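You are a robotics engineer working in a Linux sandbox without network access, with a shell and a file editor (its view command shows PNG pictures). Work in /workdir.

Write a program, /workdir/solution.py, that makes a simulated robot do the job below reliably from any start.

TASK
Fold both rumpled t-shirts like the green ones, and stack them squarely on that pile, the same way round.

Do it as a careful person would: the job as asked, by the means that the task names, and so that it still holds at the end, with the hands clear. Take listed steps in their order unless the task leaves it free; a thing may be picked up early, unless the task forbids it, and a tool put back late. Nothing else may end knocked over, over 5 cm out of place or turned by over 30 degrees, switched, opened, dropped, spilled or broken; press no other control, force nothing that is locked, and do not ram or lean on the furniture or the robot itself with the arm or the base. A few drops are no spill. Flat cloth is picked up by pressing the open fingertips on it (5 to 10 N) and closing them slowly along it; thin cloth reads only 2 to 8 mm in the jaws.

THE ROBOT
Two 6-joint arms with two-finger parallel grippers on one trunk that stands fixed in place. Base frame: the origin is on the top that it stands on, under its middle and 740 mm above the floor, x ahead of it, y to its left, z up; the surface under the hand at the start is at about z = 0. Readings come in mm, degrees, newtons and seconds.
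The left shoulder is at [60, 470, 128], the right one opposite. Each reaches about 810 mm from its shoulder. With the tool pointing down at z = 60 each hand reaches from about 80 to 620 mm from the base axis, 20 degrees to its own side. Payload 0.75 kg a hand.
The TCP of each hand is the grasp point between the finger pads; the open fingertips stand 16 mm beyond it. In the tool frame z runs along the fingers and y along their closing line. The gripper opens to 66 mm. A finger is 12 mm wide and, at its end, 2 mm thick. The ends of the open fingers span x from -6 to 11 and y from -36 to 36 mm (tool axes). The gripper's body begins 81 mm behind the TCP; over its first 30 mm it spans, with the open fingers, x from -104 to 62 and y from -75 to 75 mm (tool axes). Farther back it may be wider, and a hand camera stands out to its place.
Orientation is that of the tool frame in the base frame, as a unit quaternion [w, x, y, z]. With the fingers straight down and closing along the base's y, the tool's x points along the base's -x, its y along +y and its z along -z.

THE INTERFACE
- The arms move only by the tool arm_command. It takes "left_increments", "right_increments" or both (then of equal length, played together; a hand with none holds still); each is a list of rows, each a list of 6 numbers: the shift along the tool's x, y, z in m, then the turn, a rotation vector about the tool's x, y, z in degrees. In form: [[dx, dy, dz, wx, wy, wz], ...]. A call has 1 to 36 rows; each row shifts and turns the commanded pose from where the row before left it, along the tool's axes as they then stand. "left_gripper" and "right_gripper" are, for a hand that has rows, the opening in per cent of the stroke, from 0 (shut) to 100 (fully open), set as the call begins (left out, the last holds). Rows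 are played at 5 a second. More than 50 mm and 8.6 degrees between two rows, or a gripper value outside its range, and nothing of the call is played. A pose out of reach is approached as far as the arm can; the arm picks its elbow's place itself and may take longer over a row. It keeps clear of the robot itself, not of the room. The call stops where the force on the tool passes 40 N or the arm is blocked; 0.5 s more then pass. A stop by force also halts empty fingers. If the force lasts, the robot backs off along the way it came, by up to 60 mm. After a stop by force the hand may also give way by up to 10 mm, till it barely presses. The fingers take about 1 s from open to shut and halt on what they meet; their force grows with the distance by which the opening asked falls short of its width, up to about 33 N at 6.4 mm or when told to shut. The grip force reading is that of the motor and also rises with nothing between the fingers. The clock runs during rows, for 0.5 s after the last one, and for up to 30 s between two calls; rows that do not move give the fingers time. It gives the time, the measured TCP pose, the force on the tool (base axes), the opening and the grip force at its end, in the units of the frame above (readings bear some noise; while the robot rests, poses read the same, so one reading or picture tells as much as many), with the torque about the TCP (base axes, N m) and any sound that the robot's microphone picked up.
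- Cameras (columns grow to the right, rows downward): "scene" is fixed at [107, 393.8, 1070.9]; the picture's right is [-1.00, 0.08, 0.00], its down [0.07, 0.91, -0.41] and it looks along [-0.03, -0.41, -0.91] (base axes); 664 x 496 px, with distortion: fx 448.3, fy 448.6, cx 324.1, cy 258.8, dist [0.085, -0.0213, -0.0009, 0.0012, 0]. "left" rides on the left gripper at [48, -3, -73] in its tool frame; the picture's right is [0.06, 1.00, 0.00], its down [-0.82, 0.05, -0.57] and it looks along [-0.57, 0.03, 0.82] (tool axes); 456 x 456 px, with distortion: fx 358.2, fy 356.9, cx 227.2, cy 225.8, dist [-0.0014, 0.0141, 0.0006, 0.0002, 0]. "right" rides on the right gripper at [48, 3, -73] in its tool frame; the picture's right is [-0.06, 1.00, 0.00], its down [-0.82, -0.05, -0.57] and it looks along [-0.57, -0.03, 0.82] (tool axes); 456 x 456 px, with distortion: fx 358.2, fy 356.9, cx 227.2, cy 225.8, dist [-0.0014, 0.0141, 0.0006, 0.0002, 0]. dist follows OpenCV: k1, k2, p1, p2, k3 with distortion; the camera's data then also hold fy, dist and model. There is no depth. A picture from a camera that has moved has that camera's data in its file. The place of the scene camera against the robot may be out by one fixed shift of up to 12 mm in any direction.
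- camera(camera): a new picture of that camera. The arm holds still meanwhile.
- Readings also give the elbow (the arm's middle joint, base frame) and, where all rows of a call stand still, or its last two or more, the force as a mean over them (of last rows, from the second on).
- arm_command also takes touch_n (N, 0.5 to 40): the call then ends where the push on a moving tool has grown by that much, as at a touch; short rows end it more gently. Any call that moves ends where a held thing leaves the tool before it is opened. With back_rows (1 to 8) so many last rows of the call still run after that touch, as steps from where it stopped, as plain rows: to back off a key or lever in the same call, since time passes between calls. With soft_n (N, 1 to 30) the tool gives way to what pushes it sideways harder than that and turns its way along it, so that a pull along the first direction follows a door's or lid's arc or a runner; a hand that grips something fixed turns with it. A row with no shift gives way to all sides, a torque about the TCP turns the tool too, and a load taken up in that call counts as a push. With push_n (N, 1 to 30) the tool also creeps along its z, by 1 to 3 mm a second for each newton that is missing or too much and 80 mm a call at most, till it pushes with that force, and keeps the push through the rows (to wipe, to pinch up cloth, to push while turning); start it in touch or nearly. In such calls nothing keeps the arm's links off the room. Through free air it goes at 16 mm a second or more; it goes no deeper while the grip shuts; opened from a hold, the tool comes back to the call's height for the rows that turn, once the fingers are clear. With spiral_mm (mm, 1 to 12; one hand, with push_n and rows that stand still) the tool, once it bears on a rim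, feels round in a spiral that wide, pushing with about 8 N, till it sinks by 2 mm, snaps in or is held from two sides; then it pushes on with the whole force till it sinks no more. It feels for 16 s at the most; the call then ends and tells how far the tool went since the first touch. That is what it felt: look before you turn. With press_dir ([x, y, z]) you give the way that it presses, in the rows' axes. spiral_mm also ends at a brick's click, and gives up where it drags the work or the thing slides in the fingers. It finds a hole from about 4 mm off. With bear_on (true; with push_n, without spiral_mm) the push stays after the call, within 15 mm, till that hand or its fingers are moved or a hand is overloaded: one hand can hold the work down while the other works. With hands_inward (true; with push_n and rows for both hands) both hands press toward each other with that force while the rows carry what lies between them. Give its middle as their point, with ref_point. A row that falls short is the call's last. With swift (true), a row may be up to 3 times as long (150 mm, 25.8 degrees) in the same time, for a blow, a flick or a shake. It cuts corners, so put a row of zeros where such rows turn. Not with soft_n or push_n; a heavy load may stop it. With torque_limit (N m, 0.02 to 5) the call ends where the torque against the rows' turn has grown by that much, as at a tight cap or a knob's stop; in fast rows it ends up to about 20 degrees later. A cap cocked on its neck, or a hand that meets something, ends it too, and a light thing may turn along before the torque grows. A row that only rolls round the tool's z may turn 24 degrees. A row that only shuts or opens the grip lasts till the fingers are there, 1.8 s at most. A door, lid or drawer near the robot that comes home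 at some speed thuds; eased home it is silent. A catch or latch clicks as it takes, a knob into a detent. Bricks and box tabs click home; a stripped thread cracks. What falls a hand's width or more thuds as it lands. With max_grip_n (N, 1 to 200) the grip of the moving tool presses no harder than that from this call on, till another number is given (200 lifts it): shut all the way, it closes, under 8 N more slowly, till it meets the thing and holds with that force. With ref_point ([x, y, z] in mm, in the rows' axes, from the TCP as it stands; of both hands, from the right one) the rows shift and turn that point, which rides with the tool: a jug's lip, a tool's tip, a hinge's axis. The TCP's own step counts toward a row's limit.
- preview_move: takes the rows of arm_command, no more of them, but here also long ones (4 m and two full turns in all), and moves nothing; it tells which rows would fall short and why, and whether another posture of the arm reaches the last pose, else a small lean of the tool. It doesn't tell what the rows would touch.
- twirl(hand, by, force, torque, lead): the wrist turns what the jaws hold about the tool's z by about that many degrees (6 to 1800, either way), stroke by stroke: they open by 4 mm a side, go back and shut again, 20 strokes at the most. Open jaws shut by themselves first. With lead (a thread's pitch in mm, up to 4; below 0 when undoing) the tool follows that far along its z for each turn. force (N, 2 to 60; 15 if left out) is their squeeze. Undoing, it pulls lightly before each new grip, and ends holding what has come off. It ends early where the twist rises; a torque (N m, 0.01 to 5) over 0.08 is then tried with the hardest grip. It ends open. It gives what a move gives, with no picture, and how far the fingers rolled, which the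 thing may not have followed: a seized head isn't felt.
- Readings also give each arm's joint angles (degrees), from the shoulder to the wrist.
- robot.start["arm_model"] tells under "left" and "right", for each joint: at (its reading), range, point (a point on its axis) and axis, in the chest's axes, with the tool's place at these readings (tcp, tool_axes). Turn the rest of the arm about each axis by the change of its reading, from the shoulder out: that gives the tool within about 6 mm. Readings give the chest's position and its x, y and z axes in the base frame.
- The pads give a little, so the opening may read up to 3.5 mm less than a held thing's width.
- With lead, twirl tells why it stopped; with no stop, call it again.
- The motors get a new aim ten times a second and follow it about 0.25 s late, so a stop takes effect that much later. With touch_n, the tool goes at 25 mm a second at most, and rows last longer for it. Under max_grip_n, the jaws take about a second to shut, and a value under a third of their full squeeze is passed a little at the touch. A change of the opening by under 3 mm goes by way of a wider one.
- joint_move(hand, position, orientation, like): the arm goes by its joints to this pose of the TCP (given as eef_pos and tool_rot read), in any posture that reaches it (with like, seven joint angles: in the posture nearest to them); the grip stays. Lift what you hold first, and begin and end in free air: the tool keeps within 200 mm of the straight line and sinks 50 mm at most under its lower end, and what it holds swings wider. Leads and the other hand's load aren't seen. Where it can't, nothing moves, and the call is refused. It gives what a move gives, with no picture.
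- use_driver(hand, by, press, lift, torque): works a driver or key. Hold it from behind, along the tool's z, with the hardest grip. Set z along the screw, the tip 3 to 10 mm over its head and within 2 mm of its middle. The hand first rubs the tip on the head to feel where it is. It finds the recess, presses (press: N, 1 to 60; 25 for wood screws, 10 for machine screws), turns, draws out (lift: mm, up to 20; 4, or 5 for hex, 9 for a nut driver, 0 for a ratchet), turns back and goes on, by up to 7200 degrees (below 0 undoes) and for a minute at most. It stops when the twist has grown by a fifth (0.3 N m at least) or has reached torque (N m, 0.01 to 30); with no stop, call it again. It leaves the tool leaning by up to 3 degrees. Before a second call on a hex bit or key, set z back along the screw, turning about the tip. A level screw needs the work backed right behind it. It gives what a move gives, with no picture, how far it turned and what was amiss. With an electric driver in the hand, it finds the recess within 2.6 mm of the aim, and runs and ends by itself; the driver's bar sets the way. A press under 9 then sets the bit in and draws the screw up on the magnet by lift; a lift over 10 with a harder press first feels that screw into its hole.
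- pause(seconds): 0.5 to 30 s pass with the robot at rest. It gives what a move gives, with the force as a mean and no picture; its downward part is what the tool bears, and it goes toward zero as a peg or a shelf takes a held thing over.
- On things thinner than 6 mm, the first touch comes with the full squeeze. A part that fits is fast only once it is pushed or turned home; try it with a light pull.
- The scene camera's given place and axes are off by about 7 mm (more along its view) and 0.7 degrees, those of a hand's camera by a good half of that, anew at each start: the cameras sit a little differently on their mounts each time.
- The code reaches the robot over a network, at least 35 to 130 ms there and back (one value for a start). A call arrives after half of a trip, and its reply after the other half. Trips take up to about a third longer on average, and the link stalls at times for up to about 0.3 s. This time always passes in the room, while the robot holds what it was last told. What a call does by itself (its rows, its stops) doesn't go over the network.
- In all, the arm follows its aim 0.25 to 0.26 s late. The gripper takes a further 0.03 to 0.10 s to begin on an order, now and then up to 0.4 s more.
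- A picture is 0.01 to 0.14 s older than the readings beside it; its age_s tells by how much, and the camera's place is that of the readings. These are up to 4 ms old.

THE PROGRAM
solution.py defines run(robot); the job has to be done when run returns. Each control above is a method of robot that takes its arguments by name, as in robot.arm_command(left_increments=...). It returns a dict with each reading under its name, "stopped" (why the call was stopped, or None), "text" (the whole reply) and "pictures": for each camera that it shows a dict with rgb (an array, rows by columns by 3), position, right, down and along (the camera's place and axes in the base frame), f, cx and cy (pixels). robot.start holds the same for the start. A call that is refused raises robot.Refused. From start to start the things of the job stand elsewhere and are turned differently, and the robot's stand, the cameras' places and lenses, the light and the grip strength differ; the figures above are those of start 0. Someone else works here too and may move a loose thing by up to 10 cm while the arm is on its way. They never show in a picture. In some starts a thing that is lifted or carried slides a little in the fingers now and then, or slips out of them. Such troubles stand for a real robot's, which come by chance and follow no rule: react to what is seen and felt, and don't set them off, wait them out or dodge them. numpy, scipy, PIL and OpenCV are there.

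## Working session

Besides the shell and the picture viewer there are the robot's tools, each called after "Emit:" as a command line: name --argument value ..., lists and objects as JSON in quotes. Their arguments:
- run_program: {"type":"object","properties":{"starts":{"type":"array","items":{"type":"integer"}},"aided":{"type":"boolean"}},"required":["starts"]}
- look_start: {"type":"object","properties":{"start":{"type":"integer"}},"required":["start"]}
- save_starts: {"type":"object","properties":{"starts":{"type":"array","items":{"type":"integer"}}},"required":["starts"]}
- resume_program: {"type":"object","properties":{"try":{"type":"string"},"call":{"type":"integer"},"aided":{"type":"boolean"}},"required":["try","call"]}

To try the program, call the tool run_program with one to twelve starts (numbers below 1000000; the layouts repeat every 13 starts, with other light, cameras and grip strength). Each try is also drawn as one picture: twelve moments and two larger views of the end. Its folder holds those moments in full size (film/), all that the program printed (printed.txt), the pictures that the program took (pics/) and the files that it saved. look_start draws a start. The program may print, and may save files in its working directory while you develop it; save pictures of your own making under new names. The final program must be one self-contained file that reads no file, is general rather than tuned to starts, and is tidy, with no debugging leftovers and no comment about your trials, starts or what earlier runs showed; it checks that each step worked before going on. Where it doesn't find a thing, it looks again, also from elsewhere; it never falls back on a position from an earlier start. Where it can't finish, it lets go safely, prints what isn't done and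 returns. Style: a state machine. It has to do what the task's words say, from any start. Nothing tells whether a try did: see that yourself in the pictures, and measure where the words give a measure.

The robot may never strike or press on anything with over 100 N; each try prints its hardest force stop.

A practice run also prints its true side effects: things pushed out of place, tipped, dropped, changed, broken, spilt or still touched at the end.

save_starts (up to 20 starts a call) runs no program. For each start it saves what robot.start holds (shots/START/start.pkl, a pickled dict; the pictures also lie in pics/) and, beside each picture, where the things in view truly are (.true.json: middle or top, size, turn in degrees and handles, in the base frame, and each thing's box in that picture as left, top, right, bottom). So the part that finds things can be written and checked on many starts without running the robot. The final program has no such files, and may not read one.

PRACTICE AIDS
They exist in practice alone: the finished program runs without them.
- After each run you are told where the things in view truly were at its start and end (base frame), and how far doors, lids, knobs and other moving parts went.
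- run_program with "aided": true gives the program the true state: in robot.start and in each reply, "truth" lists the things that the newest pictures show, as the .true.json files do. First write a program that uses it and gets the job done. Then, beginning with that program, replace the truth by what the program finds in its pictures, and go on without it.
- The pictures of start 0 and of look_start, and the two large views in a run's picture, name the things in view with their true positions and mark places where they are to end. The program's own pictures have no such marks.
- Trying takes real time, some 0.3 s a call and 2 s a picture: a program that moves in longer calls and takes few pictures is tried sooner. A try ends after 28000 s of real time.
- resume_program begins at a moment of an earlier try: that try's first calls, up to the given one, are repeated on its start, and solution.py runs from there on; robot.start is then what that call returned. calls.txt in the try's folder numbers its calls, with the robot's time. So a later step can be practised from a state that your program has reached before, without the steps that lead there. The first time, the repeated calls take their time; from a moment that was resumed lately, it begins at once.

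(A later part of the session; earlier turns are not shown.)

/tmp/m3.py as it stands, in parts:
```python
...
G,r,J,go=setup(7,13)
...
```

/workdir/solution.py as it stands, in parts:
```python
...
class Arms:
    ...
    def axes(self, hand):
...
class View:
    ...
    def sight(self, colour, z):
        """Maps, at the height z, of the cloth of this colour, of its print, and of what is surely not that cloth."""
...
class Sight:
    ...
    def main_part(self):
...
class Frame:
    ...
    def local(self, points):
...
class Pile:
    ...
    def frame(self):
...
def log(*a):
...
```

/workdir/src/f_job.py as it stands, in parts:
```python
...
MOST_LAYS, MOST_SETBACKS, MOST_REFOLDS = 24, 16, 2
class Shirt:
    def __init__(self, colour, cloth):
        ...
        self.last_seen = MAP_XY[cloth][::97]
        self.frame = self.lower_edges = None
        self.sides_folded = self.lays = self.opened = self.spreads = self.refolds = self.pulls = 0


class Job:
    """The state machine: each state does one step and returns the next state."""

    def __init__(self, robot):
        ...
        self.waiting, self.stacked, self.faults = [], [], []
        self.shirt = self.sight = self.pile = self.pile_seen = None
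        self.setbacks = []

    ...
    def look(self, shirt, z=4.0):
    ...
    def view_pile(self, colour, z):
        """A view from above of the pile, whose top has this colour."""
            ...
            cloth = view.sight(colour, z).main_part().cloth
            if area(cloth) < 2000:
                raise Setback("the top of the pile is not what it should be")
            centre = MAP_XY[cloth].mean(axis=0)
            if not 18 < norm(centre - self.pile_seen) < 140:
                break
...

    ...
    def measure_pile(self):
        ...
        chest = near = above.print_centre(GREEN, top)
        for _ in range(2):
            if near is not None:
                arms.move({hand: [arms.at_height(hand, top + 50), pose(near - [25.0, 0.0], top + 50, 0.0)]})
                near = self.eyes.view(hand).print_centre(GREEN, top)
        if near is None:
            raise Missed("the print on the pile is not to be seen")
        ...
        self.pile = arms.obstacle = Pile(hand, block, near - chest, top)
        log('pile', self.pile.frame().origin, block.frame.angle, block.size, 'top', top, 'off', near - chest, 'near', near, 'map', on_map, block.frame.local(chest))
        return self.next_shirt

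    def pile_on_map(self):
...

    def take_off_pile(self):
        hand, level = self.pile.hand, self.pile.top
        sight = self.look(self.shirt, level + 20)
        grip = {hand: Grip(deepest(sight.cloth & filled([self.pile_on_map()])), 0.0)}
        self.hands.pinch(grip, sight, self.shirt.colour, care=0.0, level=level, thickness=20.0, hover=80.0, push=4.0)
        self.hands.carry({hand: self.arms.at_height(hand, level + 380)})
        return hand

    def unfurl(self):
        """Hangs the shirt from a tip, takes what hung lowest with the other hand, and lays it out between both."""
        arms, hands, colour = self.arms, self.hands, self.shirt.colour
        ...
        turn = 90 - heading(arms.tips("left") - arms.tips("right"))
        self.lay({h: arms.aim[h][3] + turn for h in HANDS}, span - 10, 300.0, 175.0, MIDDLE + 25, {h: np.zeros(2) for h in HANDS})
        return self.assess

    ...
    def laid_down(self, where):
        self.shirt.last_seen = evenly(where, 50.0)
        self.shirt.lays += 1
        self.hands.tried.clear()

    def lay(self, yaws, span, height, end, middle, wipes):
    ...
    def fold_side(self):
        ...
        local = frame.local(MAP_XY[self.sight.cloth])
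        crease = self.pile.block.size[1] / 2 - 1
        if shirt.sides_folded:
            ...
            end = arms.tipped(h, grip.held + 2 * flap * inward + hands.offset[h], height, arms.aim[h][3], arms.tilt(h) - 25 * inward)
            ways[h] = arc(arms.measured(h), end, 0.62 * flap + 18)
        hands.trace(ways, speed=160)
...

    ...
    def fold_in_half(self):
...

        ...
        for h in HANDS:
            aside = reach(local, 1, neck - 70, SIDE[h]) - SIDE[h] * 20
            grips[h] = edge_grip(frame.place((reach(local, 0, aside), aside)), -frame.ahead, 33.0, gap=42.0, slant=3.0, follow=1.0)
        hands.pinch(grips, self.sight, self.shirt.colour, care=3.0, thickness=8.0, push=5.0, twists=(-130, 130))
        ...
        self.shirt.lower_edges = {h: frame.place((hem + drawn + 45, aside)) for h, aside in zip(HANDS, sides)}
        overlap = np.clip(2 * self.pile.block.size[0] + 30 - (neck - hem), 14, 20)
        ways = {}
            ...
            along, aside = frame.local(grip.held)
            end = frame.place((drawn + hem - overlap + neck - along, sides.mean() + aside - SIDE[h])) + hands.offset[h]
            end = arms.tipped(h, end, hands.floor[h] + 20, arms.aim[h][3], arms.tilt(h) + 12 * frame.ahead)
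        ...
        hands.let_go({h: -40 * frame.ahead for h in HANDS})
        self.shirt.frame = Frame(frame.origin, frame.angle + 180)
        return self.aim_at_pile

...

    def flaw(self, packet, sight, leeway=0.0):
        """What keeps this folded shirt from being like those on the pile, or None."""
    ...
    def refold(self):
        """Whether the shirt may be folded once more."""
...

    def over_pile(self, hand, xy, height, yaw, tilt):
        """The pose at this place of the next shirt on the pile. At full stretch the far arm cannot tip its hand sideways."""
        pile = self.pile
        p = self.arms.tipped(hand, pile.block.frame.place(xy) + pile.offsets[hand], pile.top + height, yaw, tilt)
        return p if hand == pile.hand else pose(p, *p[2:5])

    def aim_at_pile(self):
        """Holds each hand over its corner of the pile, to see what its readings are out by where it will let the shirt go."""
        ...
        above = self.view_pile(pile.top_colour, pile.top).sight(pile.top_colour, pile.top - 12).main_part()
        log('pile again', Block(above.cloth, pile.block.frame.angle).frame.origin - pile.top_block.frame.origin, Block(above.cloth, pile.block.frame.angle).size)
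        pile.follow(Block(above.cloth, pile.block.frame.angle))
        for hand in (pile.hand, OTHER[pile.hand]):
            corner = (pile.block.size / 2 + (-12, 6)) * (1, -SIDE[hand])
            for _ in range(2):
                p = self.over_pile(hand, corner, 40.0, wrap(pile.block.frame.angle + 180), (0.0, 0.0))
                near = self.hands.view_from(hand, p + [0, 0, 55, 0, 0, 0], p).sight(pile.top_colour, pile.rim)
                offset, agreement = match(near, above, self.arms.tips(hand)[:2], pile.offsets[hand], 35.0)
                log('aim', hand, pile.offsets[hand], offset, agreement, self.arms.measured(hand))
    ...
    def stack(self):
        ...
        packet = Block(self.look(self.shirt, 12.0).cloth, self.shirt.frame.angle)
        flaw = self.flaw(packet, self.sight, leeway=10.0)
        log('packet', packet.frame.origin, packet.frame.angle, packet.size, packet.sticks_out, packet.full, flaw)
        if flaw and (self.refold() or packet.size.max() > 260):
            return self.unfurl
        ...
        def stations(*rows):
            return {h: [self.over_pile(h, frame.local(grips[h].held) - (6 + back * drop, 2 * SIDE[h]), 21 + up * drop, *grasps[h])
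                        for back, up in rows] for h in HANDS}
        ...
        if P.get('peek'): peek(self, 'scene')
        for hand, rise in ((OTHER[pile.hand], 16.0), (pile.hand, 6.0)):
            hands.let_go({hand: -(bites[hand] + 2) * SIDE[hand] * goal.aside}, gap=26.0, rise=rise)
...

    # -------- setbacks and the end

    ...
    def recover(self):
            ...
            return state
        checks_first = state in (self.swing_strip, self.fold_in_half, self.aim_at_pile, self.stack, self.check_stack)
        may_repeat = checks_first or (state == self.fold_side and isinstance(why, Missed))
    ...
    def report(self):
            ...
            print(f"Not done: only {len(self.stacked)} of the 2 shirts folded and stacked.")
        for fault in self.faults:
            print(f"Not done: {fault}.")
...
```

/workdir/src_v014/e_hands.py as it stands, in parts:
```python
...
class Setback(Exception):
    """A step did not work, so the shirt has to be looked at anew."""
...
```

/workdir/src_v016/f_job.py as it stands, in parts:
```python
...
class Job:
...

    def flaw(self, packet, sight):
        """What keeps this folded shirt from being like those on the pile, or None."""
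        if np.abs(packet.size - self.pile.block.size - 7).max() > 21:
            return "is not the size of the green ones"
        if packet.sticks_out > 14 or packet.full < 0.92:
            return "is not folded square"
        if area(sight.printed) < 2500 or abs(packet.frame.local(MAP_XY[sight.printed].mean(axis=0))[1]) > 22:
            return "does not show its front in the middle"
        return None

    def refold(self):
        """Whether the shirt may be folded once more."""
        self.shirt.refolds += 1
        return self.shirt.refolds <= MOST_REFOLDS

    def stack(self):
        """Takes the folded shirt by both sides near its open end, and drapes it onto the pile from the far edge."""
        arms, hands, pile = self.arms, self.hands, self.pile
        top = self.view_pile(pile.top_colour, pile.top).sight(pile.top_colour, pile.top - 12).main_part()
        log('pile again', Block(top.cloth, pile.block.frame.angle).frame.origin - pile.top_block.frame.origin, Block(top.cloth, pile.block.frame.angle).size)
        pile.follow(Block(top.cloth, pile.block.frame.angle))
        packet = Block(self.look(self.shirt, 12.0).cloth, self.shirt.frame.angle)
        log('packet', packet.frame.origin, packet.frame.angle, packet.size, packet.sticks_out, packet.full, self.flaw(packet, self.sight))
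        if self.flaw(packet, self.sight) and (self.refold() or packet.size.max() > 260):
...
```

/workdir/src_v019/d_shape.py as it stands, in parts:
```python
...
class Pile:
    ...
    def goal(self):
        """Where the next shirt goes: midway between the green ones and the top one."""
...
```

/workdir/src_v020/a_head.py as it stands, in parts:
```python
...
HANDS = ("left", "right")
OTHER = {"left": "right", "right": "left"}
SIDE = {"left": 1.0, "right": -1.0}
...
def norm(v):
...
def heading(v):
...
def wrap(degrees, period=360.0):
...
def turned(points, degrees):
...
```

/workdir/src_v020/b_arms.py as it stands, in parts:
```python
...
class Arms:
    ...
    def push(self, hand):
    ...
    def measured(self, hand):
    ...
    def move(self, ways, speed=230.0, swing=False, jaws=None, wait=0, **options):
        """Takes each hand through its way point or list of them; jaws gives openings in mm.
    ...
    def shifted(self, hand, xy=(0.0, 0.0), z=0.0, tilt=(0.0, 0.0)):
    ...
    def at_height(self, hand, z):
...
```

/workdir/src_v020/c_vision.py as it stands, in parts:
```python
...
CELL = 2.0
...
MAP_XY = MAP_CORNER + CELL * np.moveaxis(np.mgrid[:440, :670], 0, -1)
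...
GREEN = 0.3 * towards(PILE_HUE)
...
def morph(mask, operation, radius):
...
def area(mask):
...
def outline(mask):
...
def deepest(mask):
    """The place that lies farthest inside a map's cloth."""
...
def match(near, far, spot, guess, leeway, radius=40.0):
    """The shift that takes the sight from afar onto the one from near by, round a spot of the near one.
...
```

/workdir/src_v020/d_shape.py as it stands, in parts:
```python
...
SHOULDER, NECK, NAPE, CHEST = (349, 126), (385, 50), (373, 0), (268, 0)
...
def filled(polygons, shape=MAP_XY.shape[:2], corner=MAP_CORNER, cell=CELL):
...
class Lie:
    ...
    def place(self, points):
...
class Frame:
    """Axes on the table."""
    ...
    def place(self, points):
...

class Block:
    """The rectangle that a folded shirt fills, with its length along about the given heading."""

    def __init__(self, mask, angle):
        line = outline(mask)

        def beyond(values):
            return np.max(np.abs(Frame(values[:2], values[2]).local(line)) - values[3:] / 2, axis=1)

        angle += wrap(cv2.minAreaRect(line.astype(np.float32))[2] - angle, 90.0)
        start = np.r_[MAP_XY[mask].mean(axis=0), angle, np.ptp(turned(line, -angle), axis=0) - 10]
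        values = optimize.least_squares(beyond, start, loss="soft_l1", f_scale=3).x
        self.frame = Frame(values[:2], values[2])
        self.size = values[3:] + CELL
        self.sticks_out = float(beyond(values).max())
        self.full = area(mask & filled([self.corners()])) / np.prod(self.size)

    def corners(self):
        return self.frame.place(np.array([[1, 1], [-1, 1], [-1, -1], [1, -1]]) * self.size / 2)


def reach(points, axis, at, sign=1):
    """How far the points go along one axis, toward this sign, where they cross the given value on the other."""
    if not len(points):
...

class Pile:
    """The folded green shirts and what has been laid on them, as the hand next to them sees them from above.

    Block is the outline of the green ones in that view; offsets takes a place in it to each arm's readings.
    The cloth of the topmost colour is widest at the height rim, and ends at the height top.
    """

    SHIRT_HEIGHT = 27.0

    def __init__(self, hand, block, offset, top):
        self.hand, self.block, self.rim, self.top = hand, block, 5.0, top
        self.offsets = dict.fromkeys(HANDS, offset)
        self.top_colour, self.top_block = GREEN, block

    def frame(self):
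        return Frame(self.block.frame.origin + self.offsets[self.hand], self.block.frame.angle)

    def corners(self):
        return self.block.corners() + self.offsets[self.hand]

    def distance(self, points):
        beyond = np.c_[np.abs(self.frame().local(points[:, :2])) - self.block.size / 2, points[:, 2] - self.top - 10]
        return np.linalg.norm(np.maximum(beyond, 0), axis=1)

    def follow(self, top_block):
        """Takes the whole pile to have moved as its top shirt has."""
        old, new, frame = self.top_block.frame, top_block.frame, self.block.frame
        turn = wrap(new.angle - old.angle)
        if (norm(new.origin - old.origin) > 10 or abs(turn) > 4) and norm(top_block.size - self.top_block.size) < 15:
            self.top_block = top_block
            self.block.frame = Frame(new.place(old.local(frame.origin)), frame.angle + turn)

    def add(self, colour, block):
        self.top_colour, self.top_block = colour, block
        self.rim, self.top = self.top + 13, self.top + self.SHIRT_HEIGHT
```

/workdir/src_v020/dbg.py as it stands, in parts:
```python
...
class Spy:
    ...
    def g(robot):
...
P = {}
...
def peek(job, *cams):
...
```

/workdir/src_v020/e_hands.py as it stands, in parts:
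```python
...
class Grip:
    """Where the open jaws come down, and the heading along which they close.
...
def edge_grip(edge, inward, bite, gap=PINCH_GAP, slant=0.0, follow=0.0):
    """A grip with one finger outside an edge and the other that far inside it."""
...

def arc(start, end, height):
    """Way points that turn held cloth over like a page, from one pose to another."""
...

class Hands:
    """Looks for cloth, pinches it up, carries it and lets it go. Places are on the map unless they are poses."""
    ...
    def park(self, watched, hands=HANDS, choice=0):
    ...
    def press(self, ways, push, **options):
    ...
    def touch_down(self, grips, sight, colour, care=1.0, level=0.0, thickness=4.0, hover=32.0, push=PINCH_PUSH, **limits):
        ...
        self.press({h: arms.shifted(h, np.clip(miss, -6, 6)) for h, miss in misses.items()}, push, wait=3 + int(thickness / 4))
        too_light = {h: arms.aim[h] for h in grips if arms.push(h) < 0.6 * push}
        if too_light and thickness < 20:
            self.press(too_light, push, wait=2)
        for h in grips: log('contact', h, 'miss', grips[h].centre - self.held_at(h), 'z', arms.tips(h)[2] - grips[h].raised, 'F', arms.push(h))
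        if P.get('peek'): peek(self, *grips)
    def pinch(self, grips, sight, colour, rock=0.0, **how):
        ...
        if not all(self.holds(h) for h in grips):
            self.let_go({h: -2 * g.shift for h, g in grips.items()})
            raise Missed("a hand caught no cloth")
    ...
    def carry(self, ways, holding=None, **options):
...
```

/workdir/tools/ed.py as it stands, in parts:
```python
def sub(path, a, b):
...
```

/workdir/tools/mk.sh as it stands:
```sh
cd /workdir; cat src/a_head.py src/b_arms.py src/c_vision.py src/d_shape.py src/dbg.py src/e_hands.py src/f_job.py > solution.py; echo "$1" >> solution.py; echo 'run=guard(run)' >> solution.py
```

```bash
cd /workdir; cat tools/st.py; cat > /tmp/q1.py <<'EOF'
import sys;sys.path.insert(0,'/workdir/tools')
from st import *
import re,cv2
run='020'
for d in sorted(glob.glob(f'/workdir/runs/{run}_*')):
    st=int(d.split('start')[-1].split('_')[0]);last=0;cur=None
    for l in open(d+'/log.txt'):
        m=re.search(r'#(\d+) ',l)
        if m: last=int(m[1])
        if 'STATE' in l: cur=l.split()[-1];sn=last
        if '] stacked' in l or '] packet' in l:
            G,job,_=load_state(run,st,sn,d+'/solution.py');pile=job.pile
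            if '] packet' in l:
                r=pickle.load(open(f'{d}/rec/{last:03d}_scene.pkl','rb'));v=G['View'](r['pictures']['scene']);z=12;ang=job.shirt.frame.angle
            else:
                r=pickle.load(open(f'{d}/rec/{last:03d}_left.pkl','rb'));job.arms.reading=r
                v=G['View'](r['pictures']['left'],job.arms.axes('left')@job.eyes.mount['left']);z=pile.top+14-(7 if pile.top>50 else 0);ang=pile.block.frame.angle
            s=v.sight(job.shirt.colour,z).main_part();b=G['Block'](s.cloth,ang);own=b.frame.local(G['outline'](s.cloth))
            pr=G['ndimage'].binary_fill_holes(s.printed);pl=b.frame.local(G['MAP_XY'][pr])
            ev=np.sqrt(np.linalg.eigvalsh(np.cov(pl.T)))*4 if len(pl)>3 else np.zeros(2)
            bey=np.abs(own)-b.size/2; collar=(own[:,0]>0)&(np.abs(own[:,1])<70)
            print(st,last,'T' if z==12 else '   P','blk',b.size.round(),'ptp',(np.ptp(own,axis=0)+2).round(),'out %.0f %.0f'%(b.sticks_out,bey.max(1)[~collar].max()),'full %.3f'%b.full,'fill %.2f'%(G['area'](s.cloth)/np.prod(np.ptp(own,axis=0)+2)),'print',ev.round(),pl.mean(0).round(),l.split(']')[-1].strip()[-28:] if 'not' in l else '')
EOF
python3 /tmp/q1.py
```

```text
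# load a dumped state offline
import sys,os,gzip,pickle,glob,numpy as np
def load_state(run,st,n,src='/workdir/solution.py'):
    os.makedirs('/tmp/x_start0',exist_ok=True);os.chdir('/tmp/x_start0')
    G={};exec(compile(open(src).read(),src,'exec'),G)
    class R: last={};n=0
    job,state=G['restore'](R(),glob.glob(f'/workdir/runs/{run}_start{st}/rec/state_{n:03d}.gz')[0]);return G,job,state
60 173 T blk [180. 167.] ptp [187. 174.] out 4 3 full 0.986 fill 0.92 print [62. 70.] [-22.  -0.] 
60 205    P blk [174. 173.] ptp [182. 178.] out 5 2 full 0.984 fill 0.92 print [71. 80.] [-26. -11.] 
60 482 T blk [184. 174.] ptp [199. 187.] out 12 7 full 0.976 fill 0.85 print [73. 80.] [0. 0.] 
60 514    P blk [177. 183.] ptp [187. 193.] out 7 5 full 0.972 fill 0.88 print [78. 86.] [-5. -1.] 
61 212 T blk [176. 169.] ptp [183. 177.] out 4 3 full 0.971 fill 0.90 print [54. 64.] [-13.  -6.] 
61 244    P blk [171. 174.] ptp [187. 186.] out 12 9 full 0.930 fill 0.83 print [61. 81.] [-11.  -8.] is not folded square
61 393 T blk [178. 170.] ptp [185. 181.] out 5 4 full 0.986 fill 0.90 print [52. 73.] [-20.  -1.] 
61 425    P blk [176. 175.] ptp [190. 190.] out 11 8 full 0.953 fill 0.83 print [60. 85.] [-18.  -5.] 
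61 602 T blk [181. 180.] ptp [188. 189.] out 5 4 full 0.977 fill 0.90 print [65. 80.] [-18.   2.] 
61 634    P blk [178. 184.] ptp [195. 198.] out 13 6 full 0.962 fill 0.84 print [71. 85.] [-17.  -0.] 
62 250 T blk [180. 170.] ptp [191. 181.] out 8 6 full 0.980 fill 0.88 print [63. 72.] [-15.  11.] 
62 282    P blk [170. 175.] ptp [184. 182.] out 11 4 full 0.978 fill 0.88 print [64. 80.] [-18.   6.] t the size of the green ones
62 555 T blk [181. 180.] ptp [195. 186.] out 11 3 full 0.983 fill 0.89 print [64. 76.] [-13.   5.] 
62 588    P blk [175. 179.] ptp [193. 186.] out 15 3 full 0.981 fill 0.87 print [71. 81.] [-17.   4.] 
63 188 T blk [187. 191.] ptp [205. 197.] out 15 4 full 0.965 fill 0.87 print [70. 75.] [-3. 12.] 
63 220    P blk [181. 194.] ptp [205. 207.] out 21 7 full 0.971 fill 0.82 print [74. 84.] [-3. 10.] not lie squarely on the pile
63 422 T blk [186. 178.] ptp [199. 189.] out 10 5 full 0.974 fill 0.87 print [62. 79.] [-15.  10.] 
63 454    P blk [189. 193.] ptp [210. 203.] out 15 5 full 0.952 fill 0.83 print [76. 82.] [-10.  -0.] 
63 662 T blk [184. 179.] ptp [200. 187.] out 13 4 full 0.979 fill 0.88 print [77. 80.] [-15.   7.] 
63 694    P blk [185. 189.] ptp [203. 202.] out 14 6 full 0.956 fill 0.83 print [83. 88.] [-9.  5.] 
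64 352 T blk [183. 171.] ptp [191. 180.] out 6 5 full 0.975 fill 0.89 print [46. 72.] [-27.  10.] show its front in the middle
64 493 T blk [181. 174.] ptp [188. 184.] out 5 4 full 0.977 fill 0.90 print [65. 78.] [-26.  10.] 
64 525    P blk [169. 179.] ptp [184. 187.] out 12 3 full 0.966 fill 0.87 print [70. 87.] [-20.   8.] 
64 674 T blk [184. 194.] ptp [193. 201.] out 5 4 full 0.980 fill 0.91 print [74. 80.] [-22.  21.] t the size of the green ones
65 181 T blk [177. 227.] ptp [191. 248.] out 14 13 full 0.918 fill 0.80 print [64. 72.] [-18.  26.] t the size of the green ones
65 324 T blk [185. 192.] ptp [197. 203.] out 8 5 full 0.960 fill 0.87 print [71. 74.] [-20.   5.] 
65 359    P blk [187. 189.] ptp [207. 199.] out 11 10 full 0.939 fill 0.83 print [73. 74.] [-17.  -0.] is not folded square
65 521 T blk [180. 179.] ptp [188. 188.] out 5 4 full 0.973 fill 0.90 print [60. 77.] [-23.   9.] 
65 553    P blk [175. 183.] ptp [187. 191.] out 6 5 full 0.966 fill 0.88 print [71. 84.] [-24.   2.] 
65 724 T blk [180. 171.] ptp [191. 179.] out 7 4 full 0.963 fill 0.88 print [70. 71.] [-7.  6.] 
65 756    P blk [182. 172.] ptp [204. 182.] out 17 5 full 0.947 fill 0.82 print [76. 80.] [-6.  3.] 
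66 172 T blk [178. 168.] ptp [190. 173.] out 11 1 full 0.987 fill 0.90 print [70. 74.] [-8. 13.] 
66 204    P blk [175. 177.] ptp [195. 183.] out 16 2 full 0.978 fill 0.86 print [74. 84.] [-8. 10.] 
66 424 T blk [182. 174.] ptp [193. 180.] out 6 4 full 0.983 fill 0.90 print [73. 80.] [-21.  14.] 
66 456    P blk [182. 188.] ptp [194. 193.] out 10 4 full 0.956 fill 0.88 print [77. 90.] [-14.  13.] 
67 281 T blk [176. 172.] ptp [190. 178.] out 10 2 full 0.977 fill 0.89 print [53. 74.] [-19.  -1.] 
67 313    P blk [168. 178.] ptp [182. 191.] out 10 9 full 0.987 fill 0.86 print [60. 86.] [-21. -10.] t the size of the green ones
67 478 T blk [182. 163.] ptp [193. 177.] out 8 7 full 0.982 fill 0.87 print [67. 75.] [-21.   4.] 
67 510    P blk [177. 175.] ptp [189. 182.] out 9 3 full 0.987 fill 0.90 print [73. 83.] [-18.  -2.] 
68 174 T blk [186. 174.] ptp [192. 182.] out 5 4 full 0.978 fill 0.91 print [63. 71.] [-32.  -2.] 
68 206    P blk [168. 177.] ptp [184. 187.] out 12 4 full 0.983 fill 0.87 print [67. 83.] [-24. -13.] not lie squarely on the pile
68 375 T blk [183. 170.] ptp [192. 177.] out 6 3 full 0.983 fill 0.90 print [52. 71.] [-31.   3.] show its front in the middle
68 517 T blk [183. 169.] ptp [193. 179.] out 6 5 full 0.981 fill 0.88 print [64. 73.] [-18.   2.] 
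68 549    P blk [176. 173.] ptp [196. 180.] out 17 3 full 0.978 fill 0.86 print [62. 82.] [-16.  -5.] is not folded square
69 206 T blk [186. 176.] ptp [198. 184.] out 9 4 full 0.976 fill 0.88 print [67. 68.] [-18.   4.] 
69 238    P blk [182. 178.] ptp [201. 185.] out 16 3 full 0.974 fill 0.87 print [75. 84.] [-12.  -3.] 
69 399 T blk [184. 177.] ptp [195. 184.] out 8 3 full 0.980 fill 0.90 print [76. 85.] [-28.   1.] 
69 431    P blk [181. 176.] ptp [197. 184.] out 12 4 full 0.968 fill 0.87 print [82. 87.] [-25.  -4.] 
70 334 T blk [184. 186.] ptp [194. 192.] out 7 3 full 0.979 fill 0.90 print [65. 75.] [-10.   9.] 
70 366    P blk [181. 191.] ptp [195. 198.] out 11 3 full 0.961 fill 0.88 print [71. 78.] [-7.  7.] 
71 197 T blk [182. 176.] ptp [194. 184.] out 10 3 full 0.973 fill 0.89 print [67. 72.] [-8.  5.] 
71 229    P blk [183. 184.] ptp [195. 192.] out 10 3 full 0.978 fill 0.89 print [76. 81.] [-8.  5.] 
71 426 T blk [177. 176.] ptp [185. 182.] out 4 3 full 0.985 fill 0.92 print [49. 70.] [-8. -4.] 
71 458    P blk [174. 186.] ptp [202. 194.] out 22 13 full 0.958 fill 0.82 print [59. 84.] [-6. -3.] is not folded square
```

```bash
cd /workdir; for v in src_v0*; do echo $v $(grep -h -A3 'def arc' $v/e_hands.py | tail -1) '|' $(grep -h 'arc(start\|arc(.*130\|arc(.*neck' $v/f_job.py); done; cat tools/pk.py
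```

```text
src_v008 height = rise pics runs shots solution.py src src_v008 src_v012 src_v014 src_v016 src_v019 src_v020 start0 tools norm(end[:2] - start[:2]) / 2 |
src_v012 return [start + (end - start) pics runs shots solution.py src src_v008 src_v012 src_v014 src_v016 src_v019 src_v020 start0 tools share + [0, 0, height pics runs shots solution.py src src_v008 src_v012 src_v014 src_v016 src_v019 src_v020 start0 tools lift, 0, 0, 0] |
src_v014 for share, lift in ((0.1, 0.65), (0.45, 1), (0.8, 0.7), (1, 0.15), (1, 0))] | ways[h] = arc(start[h] + np.r_[drawn pics runs shots solution.py src src_v008 src_v012 src_v014 src_v016 src_v019 src_v020 start0 tools frame.ahead, 0, 0, 0, 0], end, 115.0)[1:]
src_v016 for share, lift in ((0.1, 0.65), (0.45, 1), (0.8, 0.7), (1, 0.15), (1, 0))] | ways[h] = arc(start[h] + np.r_[drawn pics runs shots solution.py src src_v008 src_v012 src_v014 src_v016 src_v019 src_v020 start0 tools frame.ahead, 0, 0, 0, 0], end, 115.0)[1:]
src_v019 for share, lift in ((0.1, 0.65), (0.45, 1), (0.8, 0.7), (1, 0.15), (1, 0))] | ways[h] = arc(start[h] + np.r_[drawn pics runs shots solution.py src src_v008 src_v012 src_v014 src_v016 src_v019 src_v020 start0 tools frame.ahead, 0, 0, 0, 0], end, 130.0)[1:]
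src_v020 for share, lift in ((0.1, 0.65), (0.45, 1), (0.8, 0.7), (1, 0.15), (1, 0))] | ways[h] = arc(start[h] + np.r_[drawn pics runs shots solution.py src src_v008 src_v012 src_v014 src_v016 src_v019 src_v020 start0 tools frame.ahead, 0, 0, 0, 0], end, 130.0)[1:]
# pk.py RUN STATE 'slice' size [only]: pictures taken within a state, one row per start
exec(open('/workdir/tools/lib.py').read())
import re
run,state,idx,size=sys.argv[1],sys.argv[2],eval(sys.argv[3]),int(sys.argv[4]);only=eval(sys.argv[5]) if len(sys.argv)>5 else None
C=np.array(eval(os.environ.get('C','300,120,80')),float);R=float(os.environ.get('R',330));ims=[];lab=[]
for d in rundirs(run):
    st=int(d.split('start')[-1].split('_')[0])
    if only and st not in only: continue
    groups=[];on=False
    for l in open(d+'/log.txt'):
        if 'STATE' in l:
            on=l.split()[-1]==state
            if on: groups.append([])
        m=re.search(r'#(\d+) pic (\w+)',l)
        if m and on: groups[-1].append((int(m.group(1)),m.group(2)))
    for g in groups:
        if len(g)<2 and len(idx)>1: continue
        for i in idx:
            if i>=len(g) or -i>len(g): ims.append(np.zeros((size,size,3),np.uint8));lab.append('');continue
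            n,cam=g[i];p=pickle.load(open(f'{d}/rec/{n:03d}_{cam}.pkl','rb'))['pictures'][cam];im=p['rgb'][:,:,::-1].copy()
            if cam=='scene':
                c=project(p,C);r=int(R*p['f']/((C-p['position'])@p['along']));im=cv2.getRectSubPix(im,(2*r,2*r),(float(c[0]),float(c[1])))
            ims.append(cv2.resize(im,(size,size),interpolation=cv2.INTER_CUBIC if im.shape[0]<size else cv2.INTER_AREA));lab.append(f's{st} #{n}{cam[0]}')
mont(ims,'/workdir/pics/m1.png',int(os.environ.get('COLS',len(idx))),1,lab)
```

```bash
cd /workdir; grep -h 'pile again' runs/020_start*/log.txt | cut -c9-70 | tr '\n' ';' | sed 's/pile again//g'; cat > /tmp/e21.py <<'EOF'
exec(open('/workdir/tools/ed.py').read())
# ---- shape
between('d_shape.py','class Block:','    def corners(self):\n        return self.frame.place(np.array','''class Block:
    """The rectangle that a folded shirt fills, with its collar toward about the given heading.

    Bounds tells how far the cloth goes each way at the most; the collar itself does not count as sticking out.
    """

    def __init__(self, mask, angle):
        line = outline(mask)

        def beyond(values):
            return np.max(np.abs(Frame(values[:2], values[2]).local(line)) - values[3:] / 2, axis=1)

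        angle += wrap(cv2.minAreaRect(line.astype(np.float32))[2] - angle, 90.0)
        start = np.r_[MAP_XY[mask].mean(axis=0), angle, np.ptp(turned(line, -angle), axis=0) - 10]
        values = optimize.least_squares(beyond, start, loss="soft_l1", f_scale=3).x
        self.frame = Frame(values[:2], values[2])
        self.size = values[3:] + CELL
        local = self.frame.local(line)
        self.bounds = np.array([local.min(axis=0), local.max(axis=0)])
        self.sticks_out = float(beyond(values)[(local[:, 0] <= 0) | (np.abs(local[:, 1]) > NECK[1] + 25)].max(initial=0))
        self.full = area(mask & filled([self.corners()])) / np.prod(self.size)

''')
sub('d_shape.py','''class Pile:''','''def roundness(points):
    """The width of a patch of points as a share of its length."""
    least, most = np.linalg.eigvalsh(np.cov(points.T))
    return np.sqrt(least / most)


class Pile:''')
between('d_shape.py','class Pile:',None,'''class Pile:
    """The folded green shirts and what has been laid on them, as the hand next to them sees them from above.

    Block is the outline of the green ones in that view; offsets takes a place in it to each arm's readings.
    Layers holds the colour and outline of the green ones and of each shirt on them.
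    """

    SHIRT_HEIGHT, PRESSED_HEIGHT = 25.0, 19.0

    def __init__(self, hand, block, offset, green_top):
        self.hand, self.block, self.green_top = hand, block, green_top
        self.offsets = dict.fromkeys(HANDS, offset)
        self.layers = [(GREEN, block)]

    @property
    def top(self):
        return self.green_top + self.SHIRT_HEIGHT * (len(self.layers) - 1)

    @property
    def pressed_top(self):
        return self.green_top + self.PRESSED_HEIGHT * (len(self.layers) - 1)

    @property
    def top_colour(self):
        return self.layers[-1][0]

    def corners(self):
        return self.block.corners() + self.offsets[self.hand]

    def distance(self, points):
        local = self.block.frame.local(points[:, :2] - self.offsets[self.hand])
        beyond = np.c_[np.abs(local) - self.block.size / 2, points[:, 2] - self.top - 10]
        return np.linalg.norm(np.maximum(beyond, 0), axis=1)

    def is_as_left(self, top_block):
        return np.abs(top_block.corners() - self.layers[-1][1].corners()).max() < 11

    def follow(self, top_block, green):
        """Takes the whole pile to have moved as its top shirt has, if that has its old shape and still covers the green."""
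        before, frame = self.layers[-1][1], self.block.frame
        bared = area(green & ~morph(filled([top_block.corners()]), cv2.MORPH_DILATE, 26))
        if not self.is_as_left(top_block) and norm(top_block.size - before.size) < 15 and bared < 400:
            self.layers[-1] = self.top_colour, top_block
            self.block.frame = Frame(top_block.frame.place(before.frame.local(frame.origin)),
                                     frame.angle + top_block.frame.angle - before.frame.angle)
''')
# ---- hands
between('e_hands.py','def arc(','class Hands','''def arc(start, end, shares, rises):
    """Way points that turn held cloth over like a page: at each share of the way, so far above the straight line."""
    return [start + (end - start) * share + [0, 0, rise, 0, 0, 0] for share, rise in zip(shares, rises)]


''')
sub('e_hands.py','''        too_light = {h: arms.aim[h] for h in grips if arms.push(h) < 0.6 * push}
        if too_light and thickness < 20:
            self.press(too_light, push, wait=2)
''','''        for _ in range(2):
            too_light = {h: arms.aim[h] for h in grips if arms.push(h) < 0.6 * push}
            if too_light:
                self.press(too_light, push, wait=2)
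''')
sub('e_hands.py','''self.let_go({h: -2 * g.shift for h, g in grips.items()})''','''self.let_go({h: -1.5 * g.shift for h, g in grips.items()}, rise=12.0)''')
# ---- job
sub('f_job.py','''self.shirt = self.sight = self.pile = self.pile_seen = None''','''self.shirt = self.sight = self.pile = self.pile_seen = self.pile_sight = None''')
sub('f_job.py','''            if area(cloth) < 2000:
                raise Setback("the top of the pile is not what it should be")
            centre = MAP_XY[cloth].mean(axis=0)
''','''            centre = MAP_XY[cloth].mean(axis=0) if area(cloth) > 2000 else self.pile_seen
''')
sub('f_job.py',"log('pile', self.pile.frame().origin,","log('pile', self.pile.corners().mean(axis=0),")
between('f_job.py','    def take_off_pile','    def unfurl','''    def take_off_pile(self):
        """Pinches the topmost shirt lightly, so as to leave the one beneath; after each miss, a little harder."""
        hands, hand, level = self.hands, self.pile.hand, self.pile.pressed_top
        sight = self.look(self.shirt, level + 20)
        grip = {hand: Grip(deepest(sight.cloth & filled([self.pile_on_map()])), 0.0, 40.0)}
        hands.pinch(grip, sight, self.shirt.colour, care=0.0, level=level, thickness=20.0, hover=80.0, push=min(4.0 + len(hands.tried), 7))
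        hands.carry({hand: self.arms.at_height(hand, level + 380)})
        return hand

''')
sub('f_job.py','''MIDDLE + 25, {h: np.zeros(2) for h in HANDS})
        return self.assess''','''MIDDLE + 25, {h: np.zeros(2) for h in HANDS})
        return self.check_pile if on_pile and self.stacked else self.assess''')
sub('f_job.py','''        self.shirt.lays += 1
''','''        self.shirt.lays += 1
        self.shirt.folded = False
''')
sub('f_job.py','''        self.frame = self.lower_edges = None
''','''        self.frame = self.lower_edges = self.flaw = None
        self.folded = False
''')
sub('f_job.py','crease = self.pile.block.size[1] / 2 - 1','crease = self.pile.block.size[1] / 2')
sub('f_job.py','arc(arms.measured(h), end, 0.62 * flap + 18)','arc(arms.measured(h), end, (0.1, 0.45, 0.8, 1, 1), (0.62 * flap + 18) * np.array([0.65, 1, 0.7, 0.15, 0]))')
sub('f_job.py','''            aside = reach(local, 1, neck - 70, SIDE[h]) - SIDE[h] * 20
            grips[h] = edge_grip(frame.place((reach(local, 0, aside), aside)), -frame.ahead, 33.0, gap=42.0, slant=3.0, follow=1.0)''',
'''            side = reach(local, 1, neck - 55, SIDE[h])
            corner = frame.place((reach(local, 0, side - SIDE[h] * 14), side - SIDE[h] * 11))
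            grips[h] = edge_grip(corner, -frame.ahead, 33.0, gap=42.0, slant=7.0, follow=1.0)''')
sub('f_job.py','overlap = np.clip(2 * self.pile.block.size[0] + 30 - (neck - hem), 14, 20)','overlap = np.clip(2 * self.pile.block.size[0] + 32 - (neck - hem), 17, 23)')
sub('f_job.py','sides.mean() + aside - SIDE[h]))','sides.mean() + aside - 2 * SIDE[h]))')
sub('f_job.py','end, 130.0)[1:]','end, (0.45, 0.78, 0.97, 1), (128, 68, 14, 0))')
sub('f_job.py','''        self.shirt.frame = Frame(frame.origin, frame.angle + 180)
        return self.aim_at_pile''','''        self.shirt.frame, self.shirt.folded = Frame(frame.origin, frame.angle + 180), True
        return self.check_pile''')
between('f_job.py','    def flaw(','    def over_pile','''    def flaw(self, packet, sight):
        """What keeps this folded shirt from being like the green ones, or None."""
        printed = packet.frame.local(MAP_XY[ndimage.binary_fill_holes(sight.printed)])
        log('flaw?', np.diff(packet.bounds - self.pile.block.bounds, axis=0), len(printed) > 9 and roundness(printed))
        if np.abs(np.diff(packet.bounds - self.pile.block.bounds, axis=0)).max() > 23:
            return "is not the size of the green ones"
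        if packet.sticks_out > 13 or packet.full < 0.94:
            return "is not folded square"
        if area(sight.printed) < 2000 or abs(printed[:, 1].mean()) > 20:
            return "does not show its front in the middle"
        return "is not smooth" if roundness(printed) < 0.73 else None

    def flaw_on_pile(self, packet, sight):
        green = self.pile.block
        local = green.frame.local(outline(sight.cloth))
        off = np.array([local.min(axis=0), local.max(axis=0)]) - green.bounds
        log('edges', off)
        if np.abs(off).max() > 22 or abs(wrap(packet.frame.angle - green.frame.angle)) > 9:
            return "does not lie squarely on the pile"
        return self.flaw(packet, sight)

''')
sub('f_job.py','''        self.sides_folded = self.lays = self.opened = self.spreads = self.refolds = self.pulls = 0
''','''        self.sides_folded = self.lays = self.opened = self.spreads = self.refolds = self.pulls = 0

    def gets_refolded(self):
        self.refolds += 1
        return self.refolds <= MOST_REFOLDS
''')
sub('f_job.py','pile.offsets[hand], pile.top + height, yaw, tilt)','pile.offsets[hand], pile.pressed_top + height, yaw, tilt)')
between('f_job.py','    def aim_at_pile','        for hand in (pile.hand, OTHER[pile.hand]):\n            corner','''    def check_pile(self):
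        """Sees where the pile lies now. If the shirt stacked before has been disturbed, it is done again first."""
        pile = self.pile
        view = self.view_pile(pile.top_colour, pile.top)
        self.pile_sight = sight = view.sight(pile.top_colour, pile.top - 12).main_part()
        spoilt = True
        if area(sight.cloth) > 2000 or not self.stacked:
            block = Block(sight.cloth, pile.block.frame.angle)
            log('pile again', block.frame.origin - pile.layers[-1][1].frame.origin, block.size, pile.is_as_left(block))
            pile.follow(block, view.sight(GREEN, pile.green_top - 12).cloth)
            spoilt = self.stacked and not pile.is_as_left(block) and self.flaw_on_pile(block, sight) and self.stacked[-1].gets_refolded()
        if spoilt:
            pile.layers.pop()
            self.waiting = [self.stacked.pop(), self.shirt]
            self.shirt.pulls = 0
            return self.next_shirt
        return self.aim_at_pile if self.shirt.folded else self.assess

    def aim_at_pile(self):
        """Holds each hand over its corner of the pile, to see what its readings are out by where it will let the shirt go."""
        pile = self.pile
        rim = pile.top - 12 if self.stacked else 5.0
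''')
sub('f_job.py','''p = self.over_pile(hand, corner, 40.0, wrap''','''p = self.over_pile(hand, corner, 42.0, wrap''')
sub('f_job.py','''.sight(pile.top_colour, pile.rim)
                offset, agreement = match(near, above,''','''.sight(pile.top_colour, rim)
                offset, agreement = match(near, self.pile_sight,''')
sub('f_job.py','self.flaw(packet, self.sight, leeway=10.0)','self.flaw(packet, self.sight)')
sub('f_job.py','(self.refold() or packet','(self.shirt.gets_refolded() or packet')
sub('f_job.py','(6 + back * drop, 2 * SIDE[h])','(3 + back * drop, 6 * SIDE[h])')
between('f_job.py','        for hand, rise in ((OTHER[pile.hand], 16.0)','    # -------- setbacks and the end','''        self.leave_on_pile({h: (3 - bites[h]) * SIDE[h] * goal.aside for h in HANDS})
        return self.check_stack

    def leave_on_pile(self, wipes):
        """Each hand in turn lets go and brushes its edge flat, while the other keeps the shirt from being drawn along."""
        arms, hands, near = self.arms, self.hands, self.pile.hand
        pin = arms.measured(near) + np.r_[-0.3 * wipes[near], -4, 0, 0, 0]
        hands.let_go({near: wipes[near]}, gap=26.0, rise=8.0)
        hands.trace({near: [pin + [0, 0, 28, 0, 0, 0], pin]}, [])
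        if P.get('peek'): peek(self, 'scene')
        hands.let_go({OTHER[near]: wipes[OTHER[near]]}, gap=26.0, rise=12.0)
        arms.move({near: arms.shifted(near, z=75)})
        self.laid_down(self.pile_on_map())

    def check_stack(self):
        pile, shirt = self.pile, self.shirt
        self.hands.park(shirt.last_seen, [OTHER[pile.hand]])
        height = pile.top + pile.SHIRT_HEIGHT
        sight = self.view_pile(shirt.colour, height).sight(shirt.colour, height - 12).main_part()
        block = Block(sight.cloth, pile.block.frame.angle)
        shirt.flaw = self.flaw_on_pile(block, sight)
        log('stacked', pile.block.frame.local(block.frame.origin), wrap(block.frame.angle - pile.block.frame.angle), block.size, block.sticks_out, block.full, [[]], shirt.flaw)
        if shirt.flaw and shirt.gets_refolded():
            return self.assess
        pile.layers.append((shirt.colour, block))
        self.stacked.append(shirt)
        return self.next_shirt

''')
sub('f_job.py','(self.swing_strip, self.fold_in_half, self.aim_at_pile,','(self.swing_strip, self.fold_in_half, self.check_pile, self.aim_at_pile,')
sub('f_job.py','''        for fault in self.faults:''','''        for fault in self.faults + [f"a stacked shirt {shirt.flaw}" for shirt in self.stacked if shirt.flaw]:''')
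EOF
python3 /tmp/e21.py && sh tools/mk.sh "LIMIT=1;MAXCLOCK=450;MOST_REFOLDS=0;P=dict(peeks=dict(stack=1,fold_in_half=2))" && sed -i 's/J.pile.top=float/J.pile.green_top=float/; s/J.pile.top_block=J.pile.block;J.pile.follow=lambda b:0/J.pile.layers=[(G["GREEN"],J.pile.block)];J.pile.follow=lambda *b:0/; s/go(.aim_at_pile.)/go("check_pile");go("aim_at_pile")/' /tmp/m3.py && python3 /tmp/m3.py 2>&1 | tail -30
```

```text
 [-1.6, 1.0] [187.0, 171.0]; [0.0, -0.5] [173.4, 172.4]; [-0.9, 1.4] [187.9, 173.3]; [-0.5, 1.6] [189.3, 173.3]; [-0.0, 1.1] [175.0, 174.0]; [-1.8, 1.4] [188.1, 171.8]; [-3.0, -0.0] [188.1, 171.7]; [-1.1, 0.9] [187.7, 172.2]; [-1.3, 0.8] [187.9, 172.1]; [0.3, -0.1] [188.3, 192.4]; [-0.7, 1.0] [185.4, 167.7]; [-0.6, 1.0] [185.2, 167.6]; [0.8, 0.6] [168.4, 179.2]; [-1.7, 1.2] [187.7, 172.8]; [-1.9, 1.0] [187.8, 172.3]; [-2.2, 1.0] [187.1, 172.8]; [0.3, 0.1] [174.3, 183.1]; [-2.0, 1.2] [187.6, 170.9]; [-0.1, -0.1] [174.8, 176.7]; [-2.2, 1.1] [188.8, 172.1]; [-2.2, 1.6] [188.6, 171.9]; [-0.2, 0.4] [187.7, 173.1]; [0.1, 0.6] [187.4, 173.0]; [-0.4, 0.5] [188.3, 172.6]; [0.2, 0.2] [174.7, 172.5]; [-1.1, 0.5] [187.9, 172.9]; [-0.4, 0.4] [181.8, 177.2]; [-2.5, 0.5] [187.1, 167.9]; [-2.1, 1.1] [188.5, 172.6]; [-0.3, 0.2] [182.6, 183.1];   WARN clear 65 strain 5 twist 119 roll 0 {'left': [354.0, -177.0, 250.0, -185.0, 57.0, 0.0], 'right': [96.0, -147.0, 250.0, -5.0, 11.0, 0.0]}
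spread -> assess sim 25 cpu 1.2
assess -> fold_side sim 4 cpu 0.4
   WARN clear 6 strain 0 twist 81 roll 0 {'left': [119.0, 78.0, 130.0, -5.0, 32.0, -0.0], 'right': [373.0, 55.0, 133.0, -5.0, 22.0, -0.0]}
   WARN clear 6 strain 0 twist 81 roll 0 {'left': [119.0, 78.0, 130.0, -5.0, 32.0, -0.0], 'right': [373.0, 55.0, 133.0, -5.0, 22.0, -0.0]}
spread -> assess sim 25 cpu 1.2
assess -> fold_side sim 3 cpu 0.4
spread -> open_out sim 0 cpu 0.2
assess -> spread sim 0 cpu 0.3
fold_side -> fold_side sim 19 cpu 1.2
fold_side -> swing_strip sim 21 cpu 1.1
swing_strip -> fold_in_half sim 16 cpu 1.0
   WARN clear 1 strain 0 twist 145 roll 18 {'left': [122.0, -60.0, 95.0, -75.0, 11.0, 7.0], 'right': [156.0, -210.0, 97.0, -75.0, 3.0, 9.0]}
   WARN clear 1 strain 0 twist 145 roll 18 {'left': [122.0, -60.0, 95.0, -75.0, 11.0, 7.0], 'right': [156.0, -210.0, 97.0, -75.0, 3.0, 9.0]}
fold_in_half -> check_pile sim 24 cpu 1.3
check_pile -> aim_at_pile sim 3 cpu 0.2
aim_at_pile -> stack sim 5 cpu 0.3
   WARN clear 14 strain 9 twist 75 roll 22 {'left': [368.0, 331.0, 243.0, 0.0, 9.0, -21.0], 'right': [360.0, 251.0, 243.0, -0.0, 79.0, 0.0]}
   WARN clear 15 strain 9 twist 75 roll 22 {'left': [368.0, 331.0, 243.0, 0.0, 9.0, -21.0], 'right': [360.0, 251.0, 243.0, -0.0, 79.0, 0.0]}
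   WARN clear 46 strain 15 twist 66 roll 22 {'left': [424.0, 331.0, 215.0, 0.0, 8.0, -21.0], 'right': [412.0, 243.0, 215.0, -0.0, 81.0, -0.0]}
   WARN clear 46 strain 15 twist 66 roll 22 {'left': [424.0, 331.0, 215.0, 0.0, 8.0, -21.0], 'right': [412.0, 243.0, 215.0, -0.0, 81.0, -0.0]}
   WARN clear 45 strain 15 twist 65 roll 23 {'left': [405.0, 331.0, 153.0, 0.0, 8.0, -21.0], 'right': [397.0, 250.0, 152.0, -0.0, 75.0, -0.0]}
   WARN clear 45 strain 15 twist 65 roll 23 {'left': [405.0, 331.0, 153.0, 0.0, 8.0, -21.0], 'right': [397.0, 250.0, 152.0, -0.0, 75.0, -0.0]}
   WARN clear 45 strain 7 twist 68 roll 24 {'left': [361.0, 331.0, 118.0, 0.0, 9.0, -20.0], 'right': [353.0, 250.0, 118.0, -0.0, 68.0, -0.0]}
   WARN clear 45 strain 9 twist 68 roll 24 {'left': [361.0, 331.0, 118.0, 0.0, 9.0, -20.0], 'right': [353.0, 250.0, 118.0, -0.0, 68.0, -0.0]}
stack -> check_stack sim 36 cpu 1.3
check_stack -> next_shirt sim 5 cpu 0.2
recover -> stack sim 5 cpu 0.1
8
finish -> None sim 1 cpu 0.1
```

```bash
cd /workdir; cat > /tmp/e22.py <<'EOF'
exec(open('/workdir/tools/ed.py').read())
between('d_shape.py','    def follow(self',None,'''    def is_covered(self, top_block, view):
        green = view.sight(GREEN, self.green_top - 12).cloth
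        return area(green & ~morph(filled([top_block.corners()]), cv2.MORPH_DILATE, 26)) < 400

    def follow(self, top_block, view):
        """Takes the whole pile to have moved as its top shirt has, if that has its old shape and still covers the green."""
        before, frame = self.layers[-1][1], self.block.frame
        if not self.is_as_left(top_block) and norm(top_block.size - before.size) < 15 and self.is_covered(top_block, view):
            self.layers[-1] = self.top_colour, top_block
            self.block.frame = Frame(top_block.frame.place(before.frame.local(frame.origin)),
                                     frame.angle + top_block.frame.angle - before.frame.angle)
''')
sub('f_job.py','pile.follow(block, view.sight(GREEN, pile.green_top - 12).cloth)','pile.follow(block, view)')
sub('f_job.py','''        sight = self.view_pile(shirt.colour, height).sight(shirt.colour, height - 12).main_part()
        block = Block(sight.cloth, pile.block.frame.angle)
        shirt.flaw = self.flaw_on_pile(block, sight)
''','''        view = self.view_pile(shirt.colour, height)
        sight = view.sight(shirt.colour, height - 12).main_part()
        block = Block(sight.cloth, pile.block.frame.angle)
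        shirt.flaw = self.flaw_on_pile(block, sight) if pile.is_covered(block, view) else "does not cover the pile"
''')
EOF
python3 /tmp/e22.py && sh tools/mk.sh "LIMIT=1;MAXCLOCK=430;MOST_REFOLDS=0;P=dict(peeks=dict(stack=1,fold_in_half=2))" && python3 /tmp/m3.py 2>&1 | grep -v WARN | tail -8
cat > /tmp/q2.py <<'EOF'
import sys;sys.path.insert(0,'/workdir/tools')
from st import *
import re,cv2
run='020';out=[]
for d in sorted(glob.glob(f'/workdir/runs/{run}_*')):
    st=int(d.split('start')[-1].split('_')[0]);last=0;cur=None
    for l in open(d+'/log.txt'):
        m=re.search(r'#(\d+) ',l)
        if m: last=int(m[1])
        if 'STATE' in l: cur=l.split()[-1];sn=last
        if '] stacked' in l:
            G,job,_=load_state(run,st,sn,d+'/solution.py');pile=job.pile
            r=pickle.load(open(f'{d}/rec/{last:03d}_left.pkl','rb'));job.arms.reading=r
            v=G['View'](r['pictures']['left'],job.arms.axes('left')@job.eyes.mount['left']);z=pile.top+13
            s=v.sight(job.shirt.colour,z).main_part();b=G['Block'](s.cloth,pile.block.frame.angle)
            g=v.sight(G['GREEN'],24).cloth
            out.append((st,G['area'](g),G['area'](g&~G['morph'](G['filled']([b.corners()]),cv2.MORPH_DILATE,26))))
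print(out)
EOF
python3 /tmp/q2.py
```

```text
fold_in_half -> check_pile sim 24 cpu 1.6
check_pile -> aim_at_pile sim 3 cpu 0.2
aim_at_pile -> stack sim 5 cpu 0.3
stack -> check_stack sim 36 cpu 1.8
check_stack -> next_shirt sim 5 cpu 0.4
recover -> stack sim 5 cpu 0.1
8
finish -> None sim 1 cpu 0.1
[(60, 6476.0, 0.0), (60, 0.0, 0.0), (61, 6084.0, 0.0), (61, 7040.0, 0.0), (61, 7412.0, 4.0), (62, 5956.0, 0.0), (62, 6036.0, 0.0), (63, 6332.0, 0.0), (63, 6532.0, 0.0), (63, 8088.0, 0.0), (64, 9432.0, 20.0), (65, 7640.0, 4.0), (65, 7628.0, 0.0), (65, 624.0, 0.0), (66, 6900.0, 0.0), (66, 8168.0, 0.0), (67, 5352.0, 0.0), (67, 6292.0, 0.0), (68, 5840.0, 0.0), (68, 3648.0, 0.0), (69, 7220.0, 0.0), (69, 8312.0, 0.0), (70, 5856.0, 0.0), (71, 7016.0, 0.0), (71, 460.0, 20.0)]
```

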